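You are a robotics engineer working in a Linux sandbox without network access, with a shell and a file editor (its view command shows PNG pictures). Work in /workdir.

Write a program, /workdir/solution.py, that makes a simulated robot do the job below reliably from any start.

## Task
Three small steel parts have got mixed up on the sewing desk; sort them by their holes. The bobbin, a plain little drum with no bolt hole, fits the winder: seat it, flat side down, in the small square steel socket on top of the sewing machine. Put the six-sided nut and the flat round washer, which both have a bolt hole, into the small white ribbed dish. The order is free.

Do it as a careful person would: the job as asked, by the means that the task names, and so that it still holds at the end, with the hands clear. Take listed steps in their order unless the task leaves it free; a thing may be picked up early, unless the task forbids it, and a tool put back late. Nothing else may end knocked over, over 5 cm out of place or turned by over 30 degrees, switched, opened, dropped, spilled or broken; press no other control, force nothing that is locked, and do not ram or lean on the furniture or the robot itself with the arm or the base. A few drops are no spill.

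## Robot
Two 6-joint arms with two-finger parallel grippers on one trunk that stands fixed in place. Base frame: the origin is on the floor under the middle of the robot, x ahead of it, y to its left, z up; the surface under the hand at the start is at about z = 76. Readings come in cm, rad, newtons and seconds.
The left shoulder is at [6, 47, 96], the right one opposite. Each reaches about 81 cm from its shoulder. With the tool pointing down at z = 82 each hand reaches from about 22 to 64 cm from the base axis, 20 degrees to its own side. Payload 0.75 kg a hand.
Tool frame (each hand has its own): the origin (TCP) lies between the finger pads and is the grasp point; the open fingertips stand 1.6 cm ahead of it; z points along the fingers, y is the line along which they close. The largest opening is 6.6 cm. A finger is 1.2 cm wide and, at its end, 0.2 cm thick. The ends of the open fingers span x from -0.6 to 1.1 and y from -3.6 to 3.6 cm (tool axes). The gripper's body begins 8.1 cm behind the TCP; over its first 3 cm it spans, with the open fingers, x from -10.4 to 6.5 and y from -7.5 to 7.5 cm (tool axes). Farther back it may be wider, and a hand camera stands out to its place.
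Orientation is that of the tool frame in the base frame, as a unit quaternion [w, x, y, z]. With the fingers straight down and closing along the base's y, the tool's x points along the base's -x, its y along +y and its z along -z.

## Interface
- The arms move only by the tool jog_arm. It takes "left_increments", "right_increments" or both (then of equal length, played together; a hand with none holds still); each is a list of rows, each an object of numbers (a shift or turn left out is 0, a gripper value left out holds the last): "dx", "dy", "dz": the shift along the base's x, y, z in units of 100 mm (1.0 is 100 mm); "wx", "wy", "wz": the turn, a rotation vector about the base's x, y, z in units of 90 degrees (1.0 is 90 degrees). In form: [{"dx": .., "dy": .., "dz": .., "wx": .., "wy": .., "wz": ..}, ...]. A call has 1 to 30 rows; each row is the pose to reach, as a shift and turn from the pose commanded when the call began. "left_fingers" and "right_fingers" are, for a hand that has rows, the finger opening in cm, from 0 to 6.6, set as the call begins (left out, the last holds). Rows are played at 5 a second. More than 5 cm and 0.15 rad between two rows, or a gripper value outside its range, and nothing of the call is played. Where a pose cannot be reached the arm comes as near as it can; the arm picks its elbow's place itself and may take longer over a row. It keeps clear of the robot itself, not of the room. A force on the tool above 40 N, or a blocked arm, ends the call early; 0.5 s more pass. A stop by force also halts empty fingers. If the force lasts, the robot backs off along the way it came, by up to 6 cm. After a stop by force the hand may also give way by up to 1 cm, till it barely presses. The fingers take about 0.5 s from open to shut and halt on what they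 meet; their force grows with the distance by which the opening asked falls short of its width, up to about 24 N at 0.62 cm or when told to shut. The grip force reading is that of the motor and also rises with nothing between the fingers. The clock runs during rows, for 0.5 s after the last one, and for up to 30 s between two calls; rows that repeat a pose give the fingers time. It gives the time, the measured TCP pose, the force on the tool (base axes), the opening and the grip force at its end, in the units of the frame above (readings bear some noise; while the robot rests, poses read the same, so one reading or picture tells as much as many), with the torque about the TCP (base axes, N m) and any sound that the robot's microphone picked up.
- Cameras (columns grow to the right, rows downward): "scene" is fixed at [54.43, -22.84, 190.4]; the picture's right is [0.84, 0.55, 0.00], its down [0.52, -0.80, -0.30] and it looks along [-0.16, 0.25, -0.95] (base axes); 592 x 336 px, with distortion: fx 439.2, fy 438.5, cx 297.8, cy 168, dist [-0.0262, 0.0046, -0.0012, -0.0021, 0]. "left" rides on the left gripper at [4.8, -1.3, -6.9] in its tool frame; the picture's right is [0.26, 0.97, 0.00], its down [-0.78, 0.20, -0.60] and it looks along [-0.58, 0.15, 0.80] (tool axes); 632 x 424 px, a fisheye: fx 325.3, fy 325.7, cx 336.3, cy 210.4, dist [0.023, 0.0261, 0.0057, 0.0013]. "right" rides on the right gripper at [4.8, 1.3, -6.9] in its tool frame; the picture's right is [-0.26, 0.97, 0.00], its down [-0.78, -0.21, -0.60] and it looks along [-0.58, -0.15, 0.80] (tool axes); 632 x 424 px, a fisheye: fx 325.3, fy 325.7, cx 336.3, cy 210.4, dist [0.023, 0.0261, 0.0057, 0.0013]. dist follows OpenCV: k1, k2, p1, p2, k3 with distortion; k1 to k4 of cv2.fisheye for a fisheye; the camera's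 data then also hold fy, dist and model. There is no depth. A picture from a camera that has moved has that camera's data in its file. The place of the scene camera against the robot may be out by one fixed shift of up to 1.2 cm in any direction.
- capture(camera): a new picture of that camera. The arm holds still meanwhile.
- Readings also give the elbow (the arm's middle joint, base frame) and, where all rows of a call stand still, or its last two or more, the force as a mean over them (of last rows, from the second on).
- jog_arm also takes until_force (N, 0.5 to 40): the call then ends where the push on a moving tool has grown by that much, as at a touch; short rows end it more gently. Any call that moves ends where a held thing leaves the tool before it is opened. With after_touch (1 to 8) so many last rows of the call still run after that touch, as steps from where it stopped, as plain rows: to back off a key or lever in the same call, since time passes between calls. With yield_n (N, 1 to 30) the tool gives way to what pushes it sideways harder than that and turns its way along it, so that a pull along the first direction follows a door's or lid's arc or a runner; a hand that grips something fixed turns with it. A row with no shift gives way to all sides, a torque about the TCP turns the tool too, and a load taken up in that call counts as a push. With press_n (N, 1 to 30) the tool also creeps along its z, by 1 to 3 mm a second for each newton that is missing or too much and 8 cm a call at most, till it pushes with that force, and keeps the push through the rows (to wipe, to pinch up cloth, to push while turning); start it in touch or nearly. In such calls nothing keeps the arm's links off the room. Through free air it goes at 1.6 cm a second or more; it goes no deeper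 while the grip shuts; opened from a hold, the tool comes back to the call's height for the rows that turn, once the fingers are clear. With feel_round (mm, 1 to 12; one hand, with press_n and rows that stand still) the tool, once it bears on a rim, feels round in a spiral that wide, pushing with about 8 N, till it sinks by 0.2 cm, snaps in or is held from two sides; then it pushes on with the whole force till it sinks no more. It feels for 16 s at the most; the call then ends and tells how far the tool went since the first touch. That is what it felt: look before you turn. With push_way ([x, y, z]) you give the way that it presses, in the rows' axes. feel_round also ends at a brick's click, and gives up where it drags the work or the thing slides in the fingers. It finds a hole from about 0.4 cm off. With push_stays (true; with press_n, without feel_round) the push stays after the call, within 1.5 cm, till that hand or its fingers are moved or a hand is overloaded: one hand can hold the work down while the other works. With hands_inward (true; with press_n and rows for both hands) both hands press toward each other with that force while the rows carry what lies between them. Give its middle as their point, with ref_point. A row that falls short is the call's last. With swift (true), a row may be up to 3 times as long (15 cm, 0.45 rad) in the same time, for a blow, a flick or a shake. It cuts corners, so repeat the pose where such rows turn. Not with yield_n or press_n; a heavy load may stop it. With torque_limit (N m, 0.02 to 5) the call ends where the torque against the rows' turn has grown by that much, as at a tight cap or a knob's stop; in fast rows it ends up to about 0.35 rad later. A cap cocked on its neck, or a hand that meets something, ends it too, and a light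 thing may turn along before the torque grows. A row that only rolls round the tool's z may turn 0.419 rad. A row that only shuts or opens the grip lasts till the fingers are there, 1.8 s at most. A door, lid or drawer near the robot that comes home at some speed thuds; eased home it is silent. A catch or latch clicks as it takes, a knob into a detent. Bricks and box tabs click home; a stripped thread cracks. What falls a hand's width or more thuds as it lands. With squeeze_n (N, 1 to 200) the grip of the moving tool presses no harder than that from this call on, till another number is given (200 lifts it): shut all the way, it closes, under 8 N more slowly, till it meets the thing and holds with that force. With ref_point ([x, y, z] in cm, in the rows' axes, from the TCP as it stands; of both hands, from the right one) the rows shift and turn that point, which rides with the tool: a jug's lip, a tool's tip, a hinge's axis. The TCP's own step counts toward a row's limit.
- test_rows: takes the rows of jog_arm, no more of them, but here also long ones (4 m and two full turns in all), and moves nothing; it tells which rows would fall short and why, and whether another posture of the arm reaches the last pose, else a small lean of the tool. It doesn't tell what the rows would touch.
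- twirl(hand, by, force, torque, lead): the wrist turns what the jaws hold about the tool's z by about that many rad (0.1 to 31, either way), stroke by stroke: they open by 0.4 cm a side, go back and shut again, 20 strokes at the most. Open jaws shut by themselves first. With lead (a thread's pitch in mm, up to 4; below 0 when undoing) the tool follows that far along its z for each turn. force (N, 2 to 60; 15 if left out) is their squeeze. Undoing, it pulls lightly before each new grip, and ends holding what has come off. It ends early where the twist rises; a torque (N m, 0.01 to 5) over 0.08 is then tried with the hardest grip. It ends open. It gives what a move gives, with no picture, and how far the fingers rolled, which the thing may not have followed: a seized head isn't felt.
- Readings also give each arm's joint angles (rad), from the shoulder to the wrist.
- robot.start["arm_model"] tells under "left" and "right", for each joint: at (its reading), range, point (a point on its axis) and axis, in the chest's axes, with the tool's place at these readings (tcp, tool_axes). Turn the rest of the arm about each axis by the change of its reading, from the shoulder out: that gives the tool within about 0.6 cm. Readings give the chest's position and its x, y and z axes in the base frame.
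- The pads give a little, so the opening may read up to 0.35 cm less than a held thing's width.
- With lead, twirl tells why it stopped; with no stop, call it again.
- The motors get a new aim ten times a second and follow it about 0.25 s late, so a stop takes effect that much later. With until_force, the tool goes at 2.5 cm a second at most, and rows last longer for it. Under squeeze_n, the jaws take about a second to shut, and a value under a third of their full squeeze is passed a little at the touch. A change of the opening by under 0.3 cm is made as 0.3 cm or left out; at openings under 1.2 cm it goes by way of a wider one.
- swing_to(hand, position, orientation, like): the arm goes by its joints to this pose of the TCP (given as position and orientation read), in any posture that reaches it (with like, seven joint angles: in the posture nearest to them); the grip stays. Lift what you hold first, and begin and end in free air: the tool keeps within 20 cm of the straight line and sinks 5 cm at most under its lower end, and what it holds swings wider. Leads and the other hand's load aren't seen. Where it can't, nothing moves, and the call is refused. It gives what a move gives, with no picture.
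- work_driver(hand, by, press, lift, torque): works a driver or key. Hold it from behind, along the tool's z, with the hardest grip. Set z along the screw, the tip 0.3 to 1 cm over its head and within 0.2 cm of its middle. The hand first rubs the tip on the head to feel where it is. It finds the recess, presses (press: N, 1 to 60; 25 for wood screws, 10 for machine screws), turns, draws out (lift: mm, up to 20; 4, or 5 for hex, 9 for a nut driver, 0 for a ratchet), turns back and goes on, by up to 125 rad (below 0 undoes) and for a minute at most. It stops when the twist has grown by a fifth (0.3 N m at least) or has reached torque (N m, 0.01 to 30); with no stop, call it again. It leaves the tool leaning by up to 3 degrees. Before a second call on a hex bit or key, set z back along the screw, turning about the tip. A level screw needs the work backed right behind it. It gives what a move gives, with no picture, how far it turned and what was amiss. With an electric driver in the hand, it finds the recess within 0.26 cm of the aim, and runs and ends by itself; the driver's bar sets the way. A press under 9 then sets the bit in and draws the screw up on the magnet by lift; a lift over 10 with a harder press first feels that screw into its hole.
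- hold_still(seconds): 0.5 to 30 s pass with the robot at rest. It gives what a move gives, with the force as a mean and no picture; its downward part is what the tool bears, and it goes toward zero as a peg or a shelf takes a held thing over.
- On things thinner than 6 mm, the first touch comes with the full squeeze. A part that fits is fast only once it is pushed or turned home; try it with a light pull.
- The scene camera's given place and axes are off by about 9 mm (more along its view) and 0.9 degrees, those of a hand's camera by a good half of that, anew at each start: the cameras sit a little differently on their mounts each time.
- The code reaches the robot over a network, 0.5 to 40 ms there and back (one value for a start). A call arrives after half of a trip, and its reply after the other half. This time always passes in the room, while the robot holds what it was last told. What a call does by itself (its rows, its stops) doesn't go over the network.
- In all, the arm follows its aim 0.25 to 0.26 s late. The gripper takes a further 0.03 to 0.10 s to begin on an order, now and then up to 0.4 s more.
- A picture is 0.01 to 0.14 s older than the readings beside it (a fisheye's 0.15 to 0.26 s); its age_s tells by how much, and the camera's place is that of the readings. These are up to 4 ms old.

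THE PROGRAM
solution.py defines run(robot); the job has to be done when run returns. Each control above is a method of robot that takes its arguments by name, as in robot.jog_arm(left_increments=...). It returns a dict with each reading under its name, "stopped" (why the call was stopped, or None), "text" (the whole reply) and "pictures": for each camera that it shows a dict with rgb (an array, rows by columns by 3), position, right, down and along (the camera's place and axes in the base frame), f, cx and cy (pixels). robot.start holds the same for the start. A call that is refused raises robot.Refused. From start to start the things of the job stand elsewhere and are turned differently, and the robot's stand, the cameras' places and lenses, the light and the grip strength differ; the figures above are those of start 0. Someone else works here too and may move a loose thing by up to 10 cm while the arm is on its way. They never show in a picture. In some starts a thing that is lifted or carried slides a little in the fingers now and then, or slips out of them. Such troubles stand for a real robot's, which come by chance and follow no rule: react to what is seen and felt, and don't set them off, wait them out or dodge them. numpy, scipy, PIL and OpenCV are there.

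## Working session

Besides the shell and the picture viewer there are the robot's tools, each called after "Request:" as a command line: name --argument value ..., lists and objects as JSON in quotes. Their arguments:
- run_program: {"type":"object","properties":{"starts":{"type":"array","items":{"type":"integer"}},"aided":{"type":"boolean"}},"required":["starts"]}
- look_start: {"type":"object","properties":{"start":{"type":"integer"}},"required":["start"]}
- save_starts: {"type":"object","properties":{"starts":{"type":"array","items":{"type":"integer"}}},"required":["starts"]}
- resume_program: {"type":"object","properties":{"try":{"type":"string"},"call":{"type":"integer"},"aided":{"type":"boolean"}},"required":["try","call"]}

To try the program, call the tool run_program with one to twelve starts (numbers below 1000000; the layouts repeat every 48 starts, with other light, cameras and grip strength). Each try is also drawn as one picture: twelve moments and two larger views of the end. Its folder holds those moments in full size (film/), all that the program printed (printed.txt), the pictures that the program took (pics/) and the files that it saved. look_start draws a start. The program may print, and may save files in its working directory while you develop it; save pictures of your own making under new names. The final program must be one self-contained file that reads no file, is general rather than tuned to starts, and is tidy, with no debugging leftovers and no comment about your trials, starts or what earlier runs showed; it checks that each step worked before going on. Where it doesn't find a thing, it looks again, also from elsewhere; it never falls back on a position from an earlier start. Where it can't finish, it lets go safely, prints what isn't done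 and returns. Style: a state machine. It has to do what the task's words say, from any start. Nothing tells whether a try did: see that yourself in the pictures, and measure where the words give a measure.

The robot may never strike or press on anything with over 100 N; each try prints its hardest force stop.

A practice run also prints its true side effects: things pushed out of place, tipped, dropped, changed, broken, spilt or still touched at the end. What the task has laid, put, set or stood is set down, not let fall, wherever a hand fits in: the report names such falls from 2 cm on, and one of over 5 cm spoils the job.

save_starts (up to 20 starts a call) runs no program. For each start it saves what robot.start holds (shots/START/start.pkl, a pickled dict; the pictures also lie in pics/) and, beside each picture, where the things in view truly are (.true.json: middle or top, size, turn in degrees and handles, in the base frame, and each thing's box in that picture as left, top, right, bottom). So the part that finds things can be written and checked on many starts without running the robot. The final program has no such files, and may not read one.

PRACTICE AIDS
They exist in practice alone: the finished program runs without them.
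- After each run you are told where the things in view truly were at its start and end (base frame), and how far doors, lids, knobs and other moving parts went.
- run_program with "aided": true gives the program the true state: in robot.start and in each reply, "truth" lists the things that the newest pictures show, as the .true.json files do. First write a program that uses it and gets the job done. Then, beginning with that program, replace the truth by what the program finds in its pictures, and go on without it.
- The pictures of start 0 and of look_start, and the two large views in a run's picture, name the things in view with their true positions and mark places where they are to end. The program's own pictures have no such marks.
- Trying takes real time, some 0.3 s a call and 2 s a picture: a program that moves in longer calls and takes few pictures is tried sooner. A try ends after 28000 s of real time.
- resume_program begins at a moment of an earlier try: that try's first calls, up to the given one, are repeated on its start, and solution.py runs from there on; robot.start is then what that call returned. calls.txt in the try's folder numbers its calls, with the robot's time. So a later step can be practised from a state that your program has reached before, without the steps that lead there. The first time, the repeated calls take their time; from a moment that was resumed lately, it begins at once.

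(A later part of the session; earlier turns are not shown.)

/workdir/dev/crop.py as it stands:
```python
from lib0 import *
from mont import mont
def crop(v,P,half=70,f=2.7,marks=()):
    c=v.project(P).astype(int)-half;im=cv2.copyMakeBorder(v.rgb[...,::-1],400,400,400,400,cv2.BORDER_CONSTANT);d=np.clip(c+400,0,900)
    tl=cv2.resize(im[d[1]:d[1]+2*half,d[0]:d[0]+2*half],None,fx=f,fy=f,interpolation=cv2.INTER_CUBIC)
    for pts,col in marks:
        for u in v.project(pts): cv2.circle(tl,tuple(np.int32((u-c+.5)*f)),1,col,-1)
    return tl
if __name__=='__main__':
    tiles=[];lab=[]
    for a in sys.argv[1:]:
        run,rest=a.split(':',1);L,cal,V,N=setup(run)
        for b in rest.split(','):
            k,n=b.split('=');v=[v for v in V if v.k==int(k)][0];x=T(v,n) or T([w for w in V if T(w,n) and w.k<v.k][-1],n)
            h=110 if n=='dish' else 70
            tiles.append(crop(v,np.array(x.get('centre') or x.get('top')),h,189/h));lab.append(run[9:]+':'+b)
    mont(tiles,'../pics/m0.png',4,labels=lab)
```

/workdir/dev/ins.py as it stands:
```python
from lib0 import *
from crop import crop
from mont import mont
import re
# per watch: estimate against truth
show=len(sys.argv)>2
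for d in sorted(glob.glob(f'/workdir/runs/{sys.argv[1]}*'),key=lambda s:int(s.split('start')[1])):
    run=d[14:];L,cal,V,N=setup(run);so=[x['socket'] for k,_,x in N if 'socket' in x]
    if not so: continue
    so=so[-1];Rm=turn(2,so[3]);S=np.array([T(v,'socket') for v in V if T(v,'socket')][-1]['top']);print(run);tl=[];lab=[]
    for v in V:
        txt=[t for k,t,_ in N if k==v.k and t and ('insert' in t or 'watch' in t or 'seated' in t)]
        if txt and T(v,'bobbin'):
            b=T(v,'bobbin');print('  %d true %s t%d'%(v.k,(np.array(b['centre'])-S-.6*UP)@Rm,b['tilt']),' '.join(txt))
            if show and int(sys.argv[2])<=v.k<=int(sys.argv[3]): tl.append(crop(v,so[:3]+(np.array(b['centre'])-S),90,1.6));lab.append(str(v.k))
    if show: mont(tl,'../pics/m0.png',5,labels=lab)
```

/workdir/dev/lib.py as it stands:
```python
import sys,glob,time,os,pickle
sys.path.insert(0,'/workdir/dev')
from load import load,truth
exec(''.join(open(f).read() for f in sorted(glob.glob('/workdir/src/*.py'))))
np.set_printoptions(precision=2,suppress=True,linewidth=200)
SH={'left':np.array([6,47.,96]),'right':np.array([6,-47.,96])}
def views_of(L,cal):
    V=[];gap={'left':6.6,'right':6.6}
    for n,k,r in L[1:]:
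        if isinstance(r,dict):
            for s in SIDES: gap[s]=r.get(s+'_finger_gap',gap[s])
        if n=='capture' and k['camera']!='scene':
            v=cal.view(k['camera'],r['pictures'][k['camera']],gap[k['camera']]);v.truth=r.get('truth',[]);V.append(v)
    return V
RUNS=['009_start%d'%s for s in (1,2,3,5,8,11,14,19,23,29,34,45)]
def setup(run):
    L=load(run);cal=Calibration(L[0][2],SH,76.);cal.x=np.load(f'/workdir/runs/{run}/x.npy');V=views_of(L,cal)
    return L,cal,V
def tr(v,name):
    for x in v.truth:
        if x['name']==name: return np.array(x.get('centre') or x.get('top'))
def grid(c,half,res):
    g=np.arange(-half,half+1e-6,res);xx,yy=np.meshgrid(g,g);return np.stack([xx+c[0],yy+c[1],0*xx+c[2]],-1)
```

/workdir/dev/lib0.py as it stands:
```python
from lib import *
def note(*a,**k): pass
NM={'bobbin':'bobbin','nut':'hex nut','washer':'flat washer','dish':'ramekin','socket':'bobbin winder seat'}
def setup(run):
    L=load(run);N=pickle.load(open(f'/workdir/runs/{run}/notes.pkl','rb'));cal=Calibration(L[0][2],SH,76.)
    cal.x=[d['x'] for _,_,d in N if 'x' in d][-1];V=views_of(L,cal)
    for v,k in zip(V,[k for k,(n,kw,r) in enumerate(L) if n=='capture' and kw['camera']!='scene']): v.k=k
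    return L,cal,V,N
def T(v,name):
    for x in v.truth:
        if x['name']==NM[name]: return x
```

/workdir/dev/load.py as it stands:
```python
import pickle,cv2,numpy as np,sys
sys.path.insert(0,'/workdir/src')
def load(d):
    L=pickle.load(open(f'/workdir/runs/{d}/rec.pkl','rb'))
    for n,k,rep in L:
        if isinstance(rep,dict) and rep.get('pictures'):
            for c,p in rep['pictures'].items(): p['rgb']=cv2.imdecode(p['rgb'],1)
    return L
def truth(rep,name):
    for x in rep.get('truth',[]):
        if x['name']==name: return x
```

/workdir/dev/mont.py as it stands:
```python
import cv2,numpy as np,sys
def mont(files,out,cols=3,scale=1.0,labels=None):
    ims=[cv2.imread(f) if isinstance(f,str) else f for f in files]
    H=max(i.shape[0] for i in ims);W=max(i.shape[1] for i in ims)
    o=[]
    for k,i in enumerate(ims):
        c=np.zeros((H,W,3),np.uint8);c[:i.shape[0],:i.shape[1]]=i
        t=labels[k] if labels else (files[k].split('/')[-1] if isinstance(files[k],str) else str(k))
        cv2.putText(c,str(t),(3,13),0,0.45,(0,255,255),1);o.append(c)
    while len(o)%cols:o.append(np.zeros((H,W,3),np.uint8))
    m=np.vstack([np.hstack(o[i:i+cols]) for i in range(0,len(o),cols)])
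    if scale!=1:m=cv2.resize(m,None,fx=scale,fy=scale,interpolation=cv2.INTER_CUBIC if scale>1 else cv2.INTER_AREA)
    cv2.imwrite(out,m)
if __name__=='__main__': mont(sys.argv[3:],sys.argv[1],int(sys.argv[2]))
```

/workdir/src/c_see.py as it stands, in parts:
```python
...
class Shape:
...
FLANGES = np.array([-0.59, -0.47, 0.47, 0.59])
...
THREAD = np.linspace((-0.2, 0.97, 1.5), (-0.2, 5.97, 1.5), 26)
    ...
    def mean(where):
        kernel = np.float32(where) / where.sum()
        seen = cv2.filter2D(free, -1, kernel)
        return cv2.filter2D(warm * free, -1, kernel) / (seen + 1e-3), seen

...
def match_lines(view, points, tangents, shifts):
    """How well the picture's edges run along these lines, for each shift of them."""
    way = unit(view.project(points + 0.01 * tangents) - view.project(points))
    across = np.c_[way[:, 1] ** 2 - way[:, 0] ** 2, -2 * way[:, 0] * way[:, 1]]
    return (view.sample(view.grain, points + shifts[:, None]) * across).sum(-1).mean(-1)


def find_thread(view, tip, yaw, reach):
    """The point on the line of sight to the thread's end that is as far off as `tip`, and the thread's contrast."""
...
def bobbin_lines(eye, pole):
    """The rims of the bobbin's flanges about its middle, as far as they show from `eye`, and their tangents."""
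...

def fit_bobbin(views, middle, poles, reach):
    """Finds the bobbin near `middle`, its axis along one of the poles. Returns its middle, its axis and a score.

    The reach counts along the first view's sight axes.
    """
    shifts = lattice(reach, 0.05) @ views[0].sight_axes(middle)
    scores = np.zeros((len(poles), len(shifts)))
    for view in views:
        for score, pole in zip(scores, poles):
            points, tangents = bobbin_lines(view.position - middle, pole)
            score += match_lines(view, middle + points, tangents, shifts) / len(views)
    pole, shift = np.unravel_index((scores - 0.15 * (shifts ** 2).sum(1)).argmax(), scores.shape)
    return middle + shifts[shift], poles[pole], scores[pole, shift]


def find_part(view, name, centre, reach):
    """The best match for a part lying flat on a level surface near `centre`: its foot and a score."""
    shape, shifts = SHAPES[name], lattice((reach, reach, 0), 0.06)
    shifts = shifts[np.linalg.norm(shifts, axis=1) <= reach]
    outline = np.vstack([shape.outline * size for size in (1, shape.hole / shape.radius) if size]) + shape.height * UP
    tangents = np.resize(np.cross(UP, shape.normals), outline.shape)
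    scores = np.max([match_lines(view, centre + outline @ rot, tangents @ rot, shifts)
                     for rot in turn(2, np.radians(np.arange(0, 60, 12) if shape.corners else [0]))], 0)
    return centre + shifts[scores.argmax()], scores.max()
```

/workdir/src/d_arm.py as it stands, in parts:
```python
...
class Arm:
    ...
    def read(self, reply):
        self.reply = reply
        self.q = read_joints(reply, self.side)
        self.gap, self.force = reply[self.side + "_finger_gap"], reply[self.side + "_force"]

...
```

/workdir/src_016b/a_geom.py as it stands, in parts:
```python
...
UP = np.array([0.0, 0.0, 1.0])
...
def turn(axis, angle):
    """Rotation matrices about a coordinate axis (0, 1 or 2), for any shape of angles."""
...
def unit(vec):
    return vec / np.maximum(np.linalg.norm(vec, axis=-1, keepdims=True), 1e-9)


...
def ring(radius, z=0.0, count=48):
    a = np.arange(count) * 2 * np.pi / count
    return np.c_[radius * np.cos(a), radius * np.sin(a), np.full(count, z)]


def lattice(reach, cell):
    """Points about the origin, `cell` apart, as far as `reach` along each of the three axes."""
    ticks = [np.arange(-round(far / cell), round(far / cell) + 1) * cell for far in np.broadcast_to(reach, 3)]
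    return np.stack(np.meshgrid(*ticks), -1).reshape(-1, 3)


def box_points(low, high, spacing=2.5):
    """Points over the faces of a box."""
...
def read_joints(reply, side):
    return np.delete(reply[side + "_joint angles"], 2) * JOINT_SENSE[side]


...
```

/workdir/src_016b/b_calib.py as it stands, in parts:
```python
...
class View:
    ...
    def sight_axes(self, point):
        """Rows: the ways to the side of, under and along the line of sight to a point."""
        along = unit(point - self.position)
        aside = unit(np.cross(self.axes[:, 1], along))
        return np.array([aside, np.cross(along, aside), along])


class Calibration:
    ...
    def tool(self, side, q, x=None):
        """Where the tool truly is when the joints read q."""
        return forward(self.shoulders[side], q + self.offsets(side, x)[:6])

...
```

View /workdir/pics/m0.png

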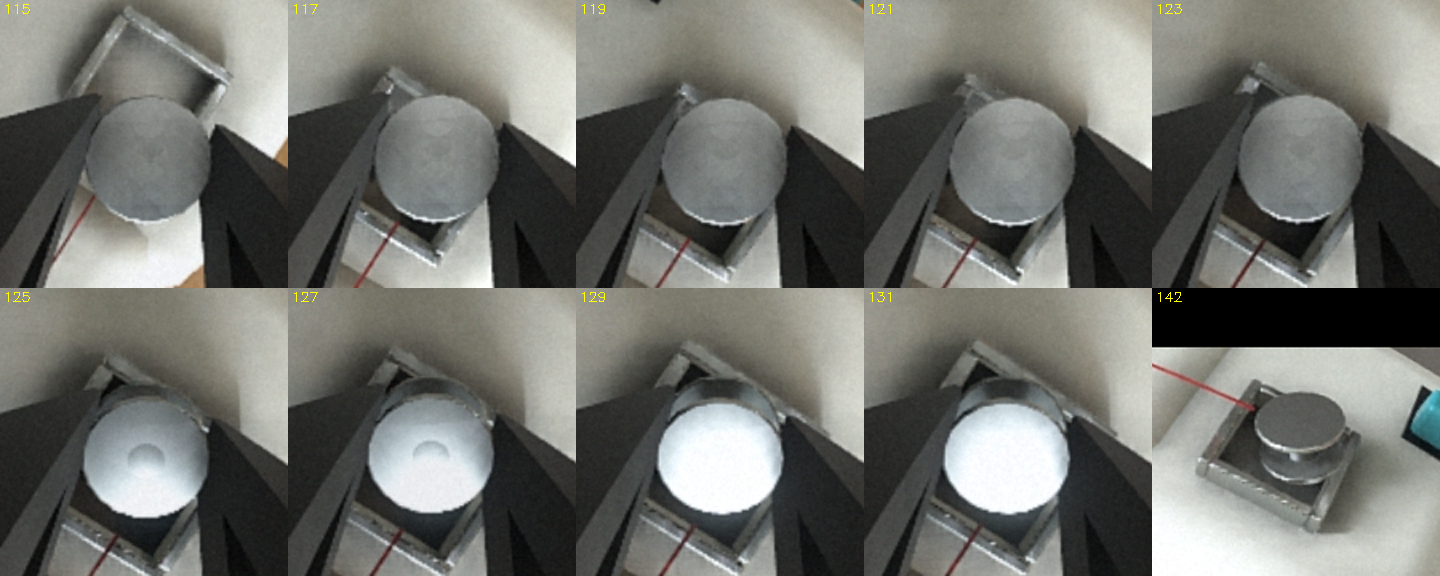

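```bash
cd /workdir/dev && for s in 4 6 9 10 12 13 88; do python ins.py 017_start$s | sed 's/watch \(c[0-9.]*\) \[[^]]*\] \(s[0-9.]*\) \[[^]]*\]/\1 \2/' | cut -c1-130; done
```

```text
017_start4
  111 true [-0.4  1.4  3.9] t0   c0.18 s0.45
  113 true [0.  0.  2.2] t0   c0.23 s0.50   insert [ 0.03 -0.14  2.12] [-0. -0.] 0.00 0 F5
  115 true [-0.1 -0.2  1.8] t0   c0.24 s0.48   insert [ 0.03 -0.35  1.75] [-0. -0.] 0.00 0 F10
  117 true [-0.1 -0.2  1.3] t0   c0.23 s0.46   insert [-0.06 -0.36  1.27] [ 0. -0.] 0.00 0 F11
  119 true [-0.2 -0.2  1.2] t0   c0.30 s0.41   insert [-0.09 -0.33  1.13] [ 0. -0.] 0.00 0 F11
  121 true [-0.1  0.   1.2] t0   c0.27 s0.46   insert [-0.04 -0.17  1.04] [ 0.   -0.01] 0.00 0 F11
  123 true [-0.1  0.   0.6] t0   c0.26 s0.44   insert [-0.05 -0.14  0.54] [ 0. -0.] 0.00 0 F13
  125 true [-0.1  0.   0.3] t0   c0.23 s0.34   insert [-0.04 -0.16  0.22] [ 0.01 -0.  ] 0.00 0 F14
  135 true [-0.1  0.  -0. ] t0 seated [-0.16 -0.4  -0.22] [0.   0.29 0.96] 0.37
017_start6
  105 true [-0.8  1.6  3.4] t0   c0.13 s0.36
  107 true [ 0.  -0.3  2.1] t0   c0.17 s0.34   insert [-0.04 -0.31  2.1 ] [0. 0.] 0.00 0 F25
  109 true [ 0.2 -0.4  2. ] t0   c0.21 s0.33   insert [ 0.16 -0.35  2.1 ] [-0.01  0.  ] 0.00 0 F4
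  111 true [ 0.  -0.5  1.4] t0   c0.22 s0.38   insert [-0.01 -0.45  1.38] [-0. -0.] 0.00 0 F11
  113 true [ 0.1 -0.4  0.8] t0   c0.19 s0.33   insert [ 0.02 -0.4   0.8 ] [-0. -0.] 0.00 0 F12
  115 true [ 0.  -0.4  0.7] t0   c0.19 s0.33   insert [ 0.   -0.37  0.71] [-0.  0.] 0.00 0 F19
  117 true [ 0.  -0.4  0.7] t1   c0.17 s0.38   insert [-0.04 -0.36  0.72] [-0.    0.01] 0.04 0 F27
  119 true [ 0.  -0.3  0.7] t1   c0.18 s0.35   insert [-0.03 -0.29  0.7 ] [0.   0.01] 0.00 0 F27
  121 true [ 0.  -0.1  0.4] t1   c0.19 s0.35   insert [-0.05  0.02  0.38] [-0.02  0.07] 0.00 0 F21
  123 true [0.  0.1 0.2] t1   c0.14 s0.31   insert [-0.03  0.1   0.21] [ 0. -0.] 0.22 0 F13
  135 true [ 0.  0. -0.] t0 seated [-0.1   0.04 -0.04] [0. 0. 1.] 0.44
017_start9
  109 true [-0.3  1.8  3.3] t0   c0.14 s0.43
  111 true [ 0.  -0.3  2. ] t0   c0.23 s0.46   insert [-0.05 -0.22  2.09] [-0. -0.] 0.00 0 F23
  113 true [ 0.1 -0.5  1.9] t1   c0.25 s0.49   insert [ 0.07 -0.4   1.97] [-0.01 -0.  ] 0.00 0 F4
  115 true [ 0.2 -0.4  1.4] t1   c0.25 s0.48   insert [ 0.12 -0.39  1.44] [-0.01 -0.  ] 0.00 0 F3
  117 true [ 0.1 -0.5  0.7] t1   c0.27 s0.42   insert [ 0.06 -0.36  0.79] [-0. -0.] 0.00 0 F21
  119 true [ 0.1 -0.4  0.7] t4   c0.20 s0.39   insert [ 0.1  -0.32  0.75] [-0.02  0.07] 0.00 0 F24
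  121 true [ 0.  -0.4  0.6] t7   c0.22 s0.38   insert [-0.01 -0.28  0.67] [-0.04  0.14] 0.00 0 F24
  123 true [-0.1 -0.1  0.3] t10   c0.17 s0.34   insert [-0.19  0.02  0.38] [-0.05  0.2 ] 0.00 0 F21
  125 true [-0.1 -0.1  0.3] t10   c0.17 s0.33   insert [-0.18  0.01  0.38] [-0.05  0.2 ] 0.40 0 F18
  127 true [-0.1 -0.1  0.2] t10   c0.19 s0.34   insert [-0.13 -0.    0.22] [-0.04  0.13] 0.66 1 F7
  129 true [-0.1 -0.1  0.2] t10   c0.19 s0.36   insert [-0.14 -0.01  0.23] [-0.04  0.13] 0.66 2 F3
  131 true [0.1 0.  0.2] t10   c0.17 s0.32   insert [-0.02  0.19  0.23] [-0.04  0.13] 0.66 3 F8
  143 true [ 0.1 -0.1 -0. ] t0 seated [ 0.06 -0.05 -0.03] [0. 0. 1.] 0.48
017_start10
  111 true [-0.9  1.5  3.1] t0   c0.18 s0.47
  113 true [-0.1 -0.4  2. ] t0   c0.21 s0.45   insert [-0.13 -0.4   2.03] [ 0. -0.] 0.00 0 F23
  115 true [ 0.1 -0.4  2. ] t1   c0.25 s0.44   insert [ 0.07 -0.47  1.97] [0. 0.] 0.00 0 F6
  117 true [ 0.  -0.4  1.1] t1   c0.23 s0.43   insert [ 0.04 -0.39  1.08] [ 0. -0.] 0.00 0 F7
  119 true [ 0.  -0.2  0.9] t1   c0.23 s0.41   insert [ 0.05 -0.28  0.87] [ 0.01 -0.01] 0.00 0 F13
  121 true [0.1 0.  0.5] t1   c0.21 s0.44   insert [ 0.13 -0.07  0.51] [ 0.01 -0.01] 0.00 0 F15
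  123 true [0.  0.  0.4] t1   c0.23 s0.41   insert [ 0.06 -0.09  0.41] [ 0.01 -0.01] 0.00 0 F16
  125 true [ 0.  0. -0.] t0   c0.22 s0.36   insert [ 0.1  -0.13  0.01] [ 0.04 -0.07] 0.00 0 F23
  137 true [ 0.  -0.1 -0. ] t0 seated [-0.07 -0.03 -0.01] [0. 0. 1.] 0.53
017_start12
  110 true [-0.4  2.1  3.1] t0   c0.12 s0.33
  112 true [ 0.2 -0.2  2. ] t0   c0.21 s0.31   insert [ 0.19 -0.3   1.93] [-0.   -0.01] 0.00 0 F9
  114 true [ 0.2 -0.3  1.3] t1   c0.20 s0.35   insert [ 0.24 -0.31  1.31] [-0.   -0.01] 0.00 0 F13
  116 true [ 0.1 -0.2  0.7] t1   c0.21 s0.32   insert [ 0.11 -0.25  0.65] [ 0.01 -0.01] 0.00 0 F19
  118 true [ 0.  -0.2  0.2] t2   c0.12 s0.28   insert [ 0.01 -0.18  0.15] [ 0.02 -0.02] 0.00 0 F22
  130 true [ 0.  -0.1 -0. ] t0 seated [-0.07 -0.11 -0.05] [0. 0. 1.] 0.49
017_start13
  225 true [-1.2  1.7  3. ] t0   c0.19 s0.36
  227 true [ 0.  -0.3  2.1] t0   c0.26 s0.37   insert [ 0.06 -0.37  2.04] [-0. -0.] 0.00 0 F28
  229 true [ 0.1 -0.3  1.9] t0   c0.27 s0.36   insert [ 0.12 -0.32  1.87] [-0. -0.] 0.00 0 F9
  231 true [ 0.  -0.3  1. ] t0   c0.23 s0.37   insert [ 0.04 -0.35  0.98] [ 0.01 -0.  ] 0.00 0 F11
  233 true [-0.1 -0.3  0.7] t0   c0.25 s0.43   insert [-0.01 -0.39  0.66] [ 0.01 -0.  ] 0.00 0 F25
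  235 true [-0.1 -0.3  0.7] t0   c0.22 s0.42   insert [-0.03 -0.38  0.68] [0.01 0.  ] 0.09 0 F24
  237 true [0.  0.  0.2] t8   c0.22 s0.38   insert [ 0.01 -0.09  0.43] [-0.09  0.17] 0.00 0 F18
  239 true [0.  0.  0.1] t9   c0.17 s0.30   insert [-0.07 -0.11  0.18] [-0.06  0.12] 0.19 0 F26
  241 true [-0.1  0.   0.2] t9   c0.20 s0.29   insert [-0.03  0.01  0.17] [-0.06  0.12] 0.39 0 F28
  243 true [-0.1  0.   0.2] t9   c0.22 s0.27   insert [-0.02 -0.01  0.18] [-0.06  0.12] 0.52 0 F26
  245 true [-0.1  0.   0.2] t9   c0.21 s0.28   insert [-0.01 -0.    0.19] [-0.03  0.07] 0.69 1 F25
  259 true [ 0.   0.1 -0. ] t0 seated [-0.02  0.06 -0.11] [0. 0. 1.] 0.49
017_start88
  216 true [ 0.16 -0.7   3.9 ] t0   c0.18 s0.54
  218 true [ 0.08 -0.35  2.1 ] t0   c0.22 s0.53   insert [-0.05 -0.32  2.05] [ 0. -0.] 0.00 0 F7
  220 true [ 0.01 -0.28  1.7 ] t0   c0.22 s0.55   insert [ 0.03 -0.23  1.65] [ 0. -0.] 0.00 0 F9
  222 true [ 0.08 -0.35  1.1 ] t0   c0.24 s0.54   insert [ 0.   -0.29  1.06] [0. 0.] 0.00 0 F7
  224 true [ 0.01 -0.28  1.1 ] t0   c0.23 s0.57   insert [ 0.   -0.17  1.06] [ 0. -0.] 0.00 0 F7
  226 true [ 0.08 -0.21  0.7 ] t0   c0.25 s0.54   insert [ 0.07 -0.15  0.7 ] [ 0. -0.] 0.00 0 F8
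  228 true [ 0.   -0.14  0.3 ] t0   c0.22 s0.57   insert [-0.02 -0.1   0.3 ] [ 0. -0.] 0.00 0 F8
  230 true [ 0.07 -0.07  0.1 ] t0   c0.22 s0.56   insert [ 0.   -0.13  0.03] [-0. -0.] 0.03 0 F10
  241 true [ 0.   -0.14 -0.  ] t0 seated [-0.09 -0.05  0.  ] [0. 0. 1.] 0.47
```

```bash
cd /workdir/dev && cat > t32.py <<'EOF'
from lib0 import *
def vol(v,middle,pole,shifts):
    p,t=bobbin_lines(v.position-middle,pole);return match_lines(v,middle+p,t,shifts),len(p)
for d in sorted(glob.glob(f'/workdir/runs/017_start*'),key=lambda s:int(s.split('start')[1])):
    run=d[14:];L,cal,V,N=setup(run);so=[x['socket'] for k,_,x in N if 'socket' in x][-1]
    for k,t,_ in N:
        if t and t.startswith('seated'):
            W=[v for v in V if v.k<=k][-3:];foot,_=find_part(W[0],'bobbin',so[:3],1.0);m=foot+.8*UP
            sh=lattice((.4,.4,.5),.05);shape=(17,17,21);sh=sh@W[0].sight_axes(m)
            poles=np.vstack([UP]+[unit(UP+ring(np.tan(np.radians(a)),count=8)) for a in(13,25)]);cls=np.r_[0,[1]*8,[2]*8]
            R=[[vol(v,m,p,sh) for p in poles] for v in W];S=np.array([[a for a,_ in r] for r in R]);n=np.array([[b for _,b in r] for r in R])
            o='%s:%d t%2d '%(run[9:],k,T(W[-1],'bobbin')['tilt'])
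            for base in (None,0.1):
              S2=S if base is None else (S-base)*n[...,None]/70
              for slack in (1,3,5):
                F=ndimage.maximum_filter(S2.reshape(3,len(poles),*shape),(1,1,slack,slack,1)).reshape(S.shape).mean(0)
                b=F.max(1);o+=' | %s h%5.2f'%(np.array([b[cls==c].max() for c in range(3)]),(m+sh[F[b.argmax()].argmax()]-so[:3])[2]-.6)
            print(o)
EOF
python t32.py
```

```text
4:135 t 0  | [0.36 0.39 0.32] h-0.23 | [0.43 0.46 0.36] h-0.19 | [0.49 0.49 0.36] h-0.12 | [0.29 0.31 0.24] h-0.29 | [0.38 0.37 0.29] h-0.27 | [0.45 0.41 0.31] h-0.12
6:135 t 0  | [0.44 0.44 0.35] h 0.06 | [0.48 0.48 0.38] h-0.00 | [0.49 0.49 0.38] h 0.05 | [0.38 0.38 0.29] h-0.04 | [0.43 0.42 0.32] h-0.00 | [0.44 0.43 0.32] h 0.00
9:143 t 0  | [0.48 0.44 0.35] h-0.03 | [0.55 0.5  0.39] h 0.01 | [0.57 0.51 0.39] h 0.07 | [0.44 0.38 0.28] h-0.03 | [0.52 0.45 0.33] h-0.03 | [0.54 0.46 0.33] h 0.07
10:137 t 0  | [0.53 0.51 0.35] h-0.01 | [0.55 0.52 0.39] h 0.09 | [0.55 0.52 0.39] h 0.09 | [0.5  0.46 0.28] h-0.01 | [0.51 0.47 0.33] h 0.09 | [0.51 0.47 0.33] h 0.09
12:130 t 0  | [0.49 0.47 0.4 ] h-0.09 | [0.54 0.51 0.42] h 0.01 | [0.55 0.52 0.42] h 0.06 | [0.45 0.42 0.34] h-0.09 | [0.51 0.47 0.36] h 0.01 | [0.52 0.48 0.36] h 0.06
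13:259 t 0  | [0.49 0.46 0.36] h-0.11 | [0.51 0.49 0.38] h 0.03 | [0.52 0.49 0.4 ] h 0.11 | [0.46 0.4  0.3 ] h-0.11 | [0.48 0.43 0.31] h 0.03 | [0.49 0.43 0.33] h 0.11
23:142 t22  | [0.37 0.38 0.42] h 0.31 | [0.43 0.44 0.52] h 0.31 | [0.45 0.48 0.54] h 0.41 | [0.27 0.3  0.37] h 0.31 | [0.35 0.37 0.48] h 0.31 | [0.37 0.42 0.51] h 0.41
23:202 t24  | [0.31 0.35 0.4 ] h 0.33 | [0.38 0.39 0.5 ] h 0.42 | [0.39 0.41 0.53] h 0.32 | [0.22 0.26 0.35] h 0.33 | [0.29 0.32 0.47] h 0.42 | [0.31 0.34 0.5 ] h 0.32
23:247 t25  | [0.38 0.36 0.41] h 0.37 | [0.41 0.42 0.51] h 0.31 | [0.42 0.45 0.56] h 0.35 | [0.3  0.29 0.36] h 0.37 | [0.33 0.35 0.48] h 0.31 | [0.34 0.38 0.53] h 0.35
88:241 t 0  | [0.47 0.4  0.32] h-0.09 | [0.52 0.43 0.34] h-0.04 | [0.52 0.44 0.34] h 0.01 | [0.42 0.34 0.25] h-0.09 | [0.47 0.36 0.28] h-0.04 | [0.48 0.36 0.28] h 0.01
```

```bash
cd /workdir && python - <<'EOF'
p='src/a_geom.py';s=open(p).read()
s=s.replace("return np.stack(np.meshgrid(*ticks), -1).reshape(-1, 3)\n\n\ndef box_points","return np.stack(np.meshgrid(*ticks, indexing=\"ij\"), -1).reshape(-1, 3)\n\n\ndef box_points")
open(p,'w').write(s)
p='src/c_see.py';s=open(p).read()
a=s.index('def fit_bobbin');b=s.index('def find_part')
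s=s[:a]+'''def fit_bobbin(views, middle, poles, reach, slack=0, cell=0.05):
    """Finds the bobbin near `middle`, its axis along one of the poles. Returns its middle, its axis and a score.

    The reach counts along the first view's sight axes; the views may disagree by `slack` cells.
    """
    shifts, shape = lattice(reach, cell) @ views[0].sight_axes(middle), [2 * round(far / cell) + 1 for far in reach]
    scores = np.zeros((len(poles), len(shifts)))
    for view in views:
        for score, pole in zip(scores, poles):
            points, tangents = bobbin_lines(view.position - middle, pole)
            match = (match_lines(view, middle + points, tangents, shifts) - 0.1) * len(points) / 70
            score += ndimage.maximum_filter(match.reshape(shape), (2 * slack + 1, 2 * slack + 1, 1)).ravel() / len(views)
    pole, shift = np.unravel_index((scores - 0.15 * (shifts ** 2).sum(1)).argmax(), scores.shape)
    return middle + shifts[shift], poles[pole], scores[pole, shift]


'''+s[b:]
open(p,'w').write(s)
EOF
cd dev && cat > t30.py <<'EOF'
from lib0 import *
for pre in sys.argv[1:]:
  for d in sorted(glob.glob(f'/workdir/runs/{pre}*'),key=lambda s:int(s.split('start')[1])):
    run=d[14:]
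    if '== seat' not in open(d+'/notes.txt').read(): continue
    L,cal,V,N=setup(run);k0,so0=[(k,x['socket']) for k,_,x in N if 'socket' in x][-1];Rm=turn(2,so0[3]);print(run)
    S=np.array([T(v,'socket') for v in V if T(v,'socket')][-1]['top']);H=[(k,x['held']) for k,_,x in N if 'held' in x and k>k0]
    for (k1,held),k2 in zip(H,[k for k,_ in H[1:]]+[9999]):
      r=L[k1][2];side='left' if r.get('left_finger_gap',6)<2.3 else 'right';up=cal.tool(side,read_joints(r,side))[1][2];first=0;held=held+.6*up;so=so0.copy();o=''
      for v in V:
        if k2>v.k>k1 and v.gap<2.3 and T(v,'bobbin'):
            true=np.array(T(v,'bobbin')['centre'])-S
            if abs(true[2])>6: continue
            t=time.time();tcp,ax=cal.tool(v.side,v.q);b=tcp+ax@held
            X=so[:3]+Rm@THREAD[0];tip,c=find_thread(v,X,so[3],0.5 if first<2 else 0.12)
            if c>.08: so[:3]+=tip-X
            poles=ax@turn(1,np.radians(np.arange(-28,29,4)))@up
            m,pole,sc=fit_bobbin([v],b,poles,(0.3,0.5,0.25) if not first else(.15,.35,0));first+=1;held=(m-tcp)@ax
            e=(true-(m-so[:3]))@Rm;o+=' | %5.2f %5.2f %5.2f %3.0f/%2d s%.2f'%(*e,np.degrees(np.arccos(pole[2]))*np.sign((pole@Rm)[1]),T(v,'bobbin')['tilt'],sc)+('\n' if first%5==0 else '')
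            if first==1: o+=' (%.1fs)'%(time.time()-t)
      print(o)
EOF
python t30.py 017
```

```text
017_start4
 | -0.08  0.17  0.07  -0/ 0 s0.45 (0.4s) | -0.00  0.16  0.11  -0/ 0 s0.48 | -0.08  0.16  0.10   0/ 0 s0.48 | -0.05  0.13  0.06  -0/ 0 s0.43 | -0.16  0.08  0.06  -0/ 0 s0.39
 | -0.07  0.14  0.16  -0/ 0 s0.43 | -0.05  0.12  0.07  -0/ 0 s0.43 | -0.07  0.16  0.08  -0/ 0 s0.32
017_start6
 |  0.01 -0.05 -0.05   0/ 0 s0.36 (0.4s) |  0.00  0.02  0.01   0/ 0 s0.35 |  0.04 -0.03 -0.09   0/ 0 s0.31 | -0.02 -0.04 -0.01   0/ 0 s0.40 |  0.05 -0.02 -0.00  -0/ 0 s0.29
 |  0.02  0.01 -0.00   0/ 0 s0.32 |  0.02  0.01  0.01   0/ 1 s0.35 | -0.00  0.01 -0.01   1/ 1 s0.32 |  0.04 -0.06 -0.02   0/ 1 s0.34 | -0.01 -0.02 -0.01  -0/ 1 s0.28

017_start9
 |  0.09 -0.13 -0.05  -1/ 0 s0.45 (0.4s) |  0.09 -0.04 -0.07  -1/ 0 s0.47 |  0.06 -0.09 -0.08  -1/ 1 s0.48 |  0.09 -0.02 -0.06  -1/ 1 s0.52 |  0.02 -0.10 -0.07  -1/ 1 s0.42
 |  0.04 -0.06 -0.05   4/ 4 s0.37 |  0.01 -0.13 -0.09   8/ 7 s0.41 |  0.09 -0.10 -0.05   8/10 s0.30 |  0.09 -0.09 -0.10  12/10 s0.29 |  0.02 -0.09 -0.01   8/10 s0.27
 |  0.02 -0.09 -0.01   8/10 s0.27 |  0.12 -0.16 -0.02   8/10 s0.23
017_start10
 | -0.08  0.06  0.03  -1/ 0 s0.45 (0.4s) | -0.04  0.04  0.03  -0/ 0 s0.45 |  0.01  0.14  0.07  -0/ 1 s0.43 | -0.03  0.10  0.09  -0/ 1 s0.44 | -0.05  0.12  0.06  -1/ 1 s0.40
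 |  0.01  0.12  0.03  -1/ 1 s0.44 | -0.07  0.11  0.03  -1/ 1 s0.42 | -0.10  0.18  0.01  -5/ 0 s0.36
017_start12
 | -0.05  0.03  0.02  -1/ 0 s0.35 (0.4s) | -0.02  0.11  0.06  -1/ 0 s0.33 | -0.07  0.06 -0.01  -1/ 1 s0.40 | -0.04  0.09  0.08  -1/ 1 s0.33 | -0.04  0.02  0.06  -2/ 2 s0.26

017_start13
 | -0.11  0.14  0.04  -1/ 0 s0.37 (0.4s) | -0.11  0.17  0.11  -0/ 0 s0.37 | -0.07  0.13  0.10  -0/ 0 s0.37 | -0.08  0.17  0.05  -1/ 0 s0.37 | -0.15  0.18  0.08  -1/ 0 s0.42
 | -0.14  0.18  0.06  -0/ 0 s0.43 | -0.10  0.22 -0.16  11/ 8 s0.40 |  0.02  0.19 -0.06   7/ 9 s0.28 | -0.17  0.13  0.03   4/ 9 s0.28 | -0.17  0.12  0.03   4/ 9 s0.25
 | -0.15  0.09  0.07   8/ 9 s0.24
017_start23
 |  0.18 -0.26  0.05 -12/ 1 s0.35 (0.3s) |  0.11 -0.13  0.11 -12/ 1 s0.44 |  0.10 -0.13  0.13 -11/ 1 s0.41 |  0.10 -0.13  0.12 -12/ 1 s0.44 |  0.07 -0.04  0.10 -12/ 1 s0.48
 |  0.11 -0.28  0.13 -12/16 s0.57 |  0.03 -0.17  0.18 -12/20 s0.54 |  0.03  0.06  0.22  25/24 s0.51 |  0.04  0.10  0.24  25/24 s0.51
 |  0.10 -0.17  0.04  24/25 s0.49 (0.3s) |  0.07  0.07  0.05  24/25 s0.59 |  0.06  0.01  0.08  24/25 s0.59 |  0.05  0.06  0.10  24/25 s0.59 |  0.05  0.00  0.09  24/25 s0.57
 |  0.03 -0.00  0.05  23/24 s0.57 |  0.08  0.09  0.04  23/24 s0.57 |  0.01  0.08  0.03  23/24 s0.55 |  0.01  0.08  0.03  23/24 s0.55 |  0.01  0.08  0.03  23/24 s0.56
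 |  0.01  0.08  0.03  23/24 s0.56 | -0.04  0.00  0.08  23/24 s0.55 |  0.08  0.07  0.03  23/24 s0.55 |  0.00 -0.01  0.10  24/25 s0.57 |  0.08  0.04  0.08  23/24 s0.58
 |  0.03  0.07  0.11  24/25 s0.58 |  0.04  0.06  0.11  24/25 s0.57 |  0.04  0.06  0.13  24/25 s0.57 |  0.04  0.06  0.13  24/25 s0.57
 |  0.09 -0.22  0.20  24/28 s0.48 (0.3s) |  0.00  0.03  0.16  28/27 s0.55 |  0.00  0.02  0.26  25/28 s0.53 |  0.06 -0.05  0.24  28/27 s0.55 |  0.02 -0.00  0.18  27/27 s0.56
 |  0.05 -0.02  0.16  27/26 s0.56 |  0.07 -0.01  0.19  28/27 s0.57 | -0.00 -0.01  0.24  28/27 s0.57 | -0.00  0.00  0.24  28/27 s0.56 | -0.01 -0.04  0.24  28/27 s0.56
 | -0.00 -0.04  0.22  28/27 s0.56
017_start88
 |  0.05 -0.00  0.17   4/ 0 s0.48 (0.3s) |  0.12 -0.02  0.23  -0/ 0 s0.44 |  0.00 -0.00  0.22  -0/ 0 s0.49 |  0.10 -0.02  0.20   0/ 0 s0.48 |  0.03 -0.06  0.26   0/ 0 s0.51
 |  0.05  0.00  0.21  -0/ 0 s0.50 |  0.09 -0.01  0.20  -0/ 0 s0.53 |  0.12  0.08  0.23  -0/ 0 s0.49
```

```bash
cd /workdir/dev && cat > t33.py <<'EOF'
from lib0 import *
import lib
D=[]
for d in sorted(glob.glob(f'/workdir/runs/01[67]_start*')):
    run=d[14:]
    if '== seat' not in open(d+'/notes.txt').read(): continue
    L,cal,V,N=setup(run);k0,so0=[(k,x['socket']) for k,_,x in N if 'socket' in x][-1];Rm=turn(2,so0[3])
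    S=np.array([T(v,'socket') for v in V if T(v,'socket')][-1]['top']);H=[(k,x['held']) for k,_,x in N if 'held' in x and k>k0]
    (k1,held),k2=H[0],H[1][0] if len(H)>1 else 9999
    r=L[k1][2];side='left' if r.get('left_finger_gap',6)<2.3 else 'right';up=cal.tool(side,read_joints(r,side))[1][2];so=so0.copy();W=[];n=0
    for v in V:
        if k2>v.k>k1 and v.gap<2.3 and T(v,'bobbin') and T(v,'bobbin')['centre'][2]>102.7:
            true=np.array(T(v,'bobbin')['centre'])-S;tcp,ax=cal.tool(v.side,v.q)
            X=so[:3]+Rm@THREAD[0];tip,c=find_thread(v,X,so[3],0.5 if n<2 else 0.12);n+=1
            if c>.08: so[:3]+=tip-X
            W.append((v,tcp,ax,so[:3].copy(),true,T(v,'bobbin')['tilt']))
    D.append((run,Rm,held+.6*up,up,W))
def lines(eye,pole,R):
    frame = Rotation.align_vectors([pole], [UP])[0].as_matrix()
    points, eye = np.vstack([ring(R, z, 32) for z in FLANGES]), eye @ frame
    shares = (FLANGES[:, None] - points[:, 2]) / (eye[2] - points[:, 2])
    crossings = (points + shares[..., None] * (eye - points))[..., :2]
    points = points[~((shares > 0) & (np.linalg.norm(crossings, axis=2) < R-.01)).any(0)]
    return points @ frame.T, np.cross(UP, points) @ frame.T
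def fit(v,m,poles,reach,R,base,wd,wt):
    g=lattice(reach,.05);sh=g@v.sight_axes(m);S=[]
    for p in poles:
        P,t=lines(v.position-m,p,R);S.append((match_lines(v,m+P,t,sh)-base)*len(P)/70-wt*(p[:2]**2).sum())
    S=np.array(S)-(g**2)@[.15,.15,wd];a,b=np.unravel_index(S.argmax(),S.shape);return m+sh[b],poles[a]
for R,base,wd,wt in [(1.02,.1,.15,0),(1.02,.1,.15,.5),(1.02,.05,.15,.5),(1.02,.05,.15,1),(1.02,.0,.15,1),(1.02,.05,1,.5),(1.02,.05,3,.5),(1.02,.05,300,.5),(1.01,.05,1,.5),(1.0,.05,1,.5),(1.03,.05,1,.5)]:
    E=[];TE=[];o=''
    for run,Rm,held,up,W in D:
        e=[]
        for n,(v,tcp,ax,so,true,tilt) in enumerate(W):
            m,p=fit(v,tcp+ax@held,ax@turn(1,np.radians(np.arange(-28,29,4) if n else [-4,0,4]))@up,(.15,.35,0) if n else(.3,.5,.25),R,base,wd,wt);held=(m-tcp)@ax
            if n: e.append((true-m+so)@Rm);TE.append(np.degrees(np.arccos(p[2]))*(np.sign((p@Rm)[1]) if tilt>5 else 1)-tilt)
        E.append(np.mean(e,0))
    E=np.array(E);TE=np.abs(TE);print(R,base,wd,wt,'mean',E.mean(0),'std',E.std(0),'max',np.abs(E).max(0),'tilt>6: %d/%d'%((TE>6).sum(),len(TE)),flush=True)
EOF
python t33.py
```

```text
Traceback (most recent call last):
  File "/workdir/dev/t33.py", line 10, in <module>
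    r=L[k1][2];side='left' if r.get('left_finger_gap',6)<2.3 else 'right';up=cal.tool(side,read_joints(r,side))[1][2];so=so0.copy();W=[];n=0
                                                                                           ~~~~~~~~~~~^^^^^^^^
  File "<string>", line 140, in read_joints
KeyError: 'right_joint angles'
```

```bash
cd /workdir/dev && sed -i "s/r=L\[k1\]\[2\];side/r=L[k1-(L[k1][0]=='capture')][2];side/" t33.py t30.py && python t33.py
```

```text
1.02 0.1 0.15 0 mean [0.01 0.02 0.02] std [0.07 0.09 0.09] max [0.14 0.19 0.22] tilt>6: 6/74
1.02 0.1 0.15 0.5 mean [0.01 0.01 0.02] std [0.07 0.1  0.09] max [0.14 0.19 0.22] tilt>6: 8/74
1.02 0.05 0.15 0.5 mean [0.01 0.01 0.02] std [0.07 0.1  0.09] max [0.14 0.19 0.22] tilt>6: 8/74
1.02 0.05 0.15 1 mean [0.01 0.01 0.03] std [0.07 0.1  0.1 ] max [0.14 0.19 0.22] tilt>6: 8/74
1.02 0.0 0.15 1 mean [0.01 0.01 0.03] std [0.07 0.09 0.1 ] max [0.14 0.19 0.22] tilt>6: 7/74
1.02 0.05 1 0.5 mean [ 0.02 -0.01  0.01] std [0.06 0.08 0.09] max [0.14 0.19 0.22] tilt>6: 8/74
1.02 0.05 3 0.5 mean [ 0.03 -0.02 -0.  ] std [0.06 0.08 0.09] max [0.12 0.17 0.22] tilt>6: 8/74
1.02 0.05 300 0.5 mean [ 0.03 -0.03 -0.01] std [0.06 0.09 0.08] max [0.12 0.17 0.17] tilt>6: 8/74
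1.01 0.05 1 0.5 mean [ 0.03 -0.03 -0.01] std [0.05 0.08 0.08] max [0.12 0.15 0.17] tilt>6: 8/74
1.0 0.05 1 0.5 mean [ 0.03 -0.05 -0.03] std [0.06 0.09 0.07] max [0.14 0.19 0.18] tilt>6: 8/74
1.03 0.05 1 0.5 mean [0.02 0.01 0.02] std [0.06 0.09 0.1 ] max [0.1  0.18 0.26] tilt>6: 8/74
```

```bash
cd /workdir/dev && cat > dishc.py <<'EOF'
from lib0 import *
from crop import crop
from mont import mont
tl=[];lab=[]
for a in sys.argv[1:]:
    run,rest=a.split(':');L,cal,V,N=setup(run)
    for k in map(int,rest.split(',')):
        v=[v for v in V if v.k==k][0];c=np.array(T(v,'dish')['centre']);tl.append(crop(v,c-UP,90,1.6));lab.append(run[9:]+':%d'%k)
mont(tl,'../pics/m0.png',5,labels=lab)
EOF
python dishc.py 017_start13:72,74,77,79,198 017_start88:65,69,72,93,101
```

```text
(no output)
```

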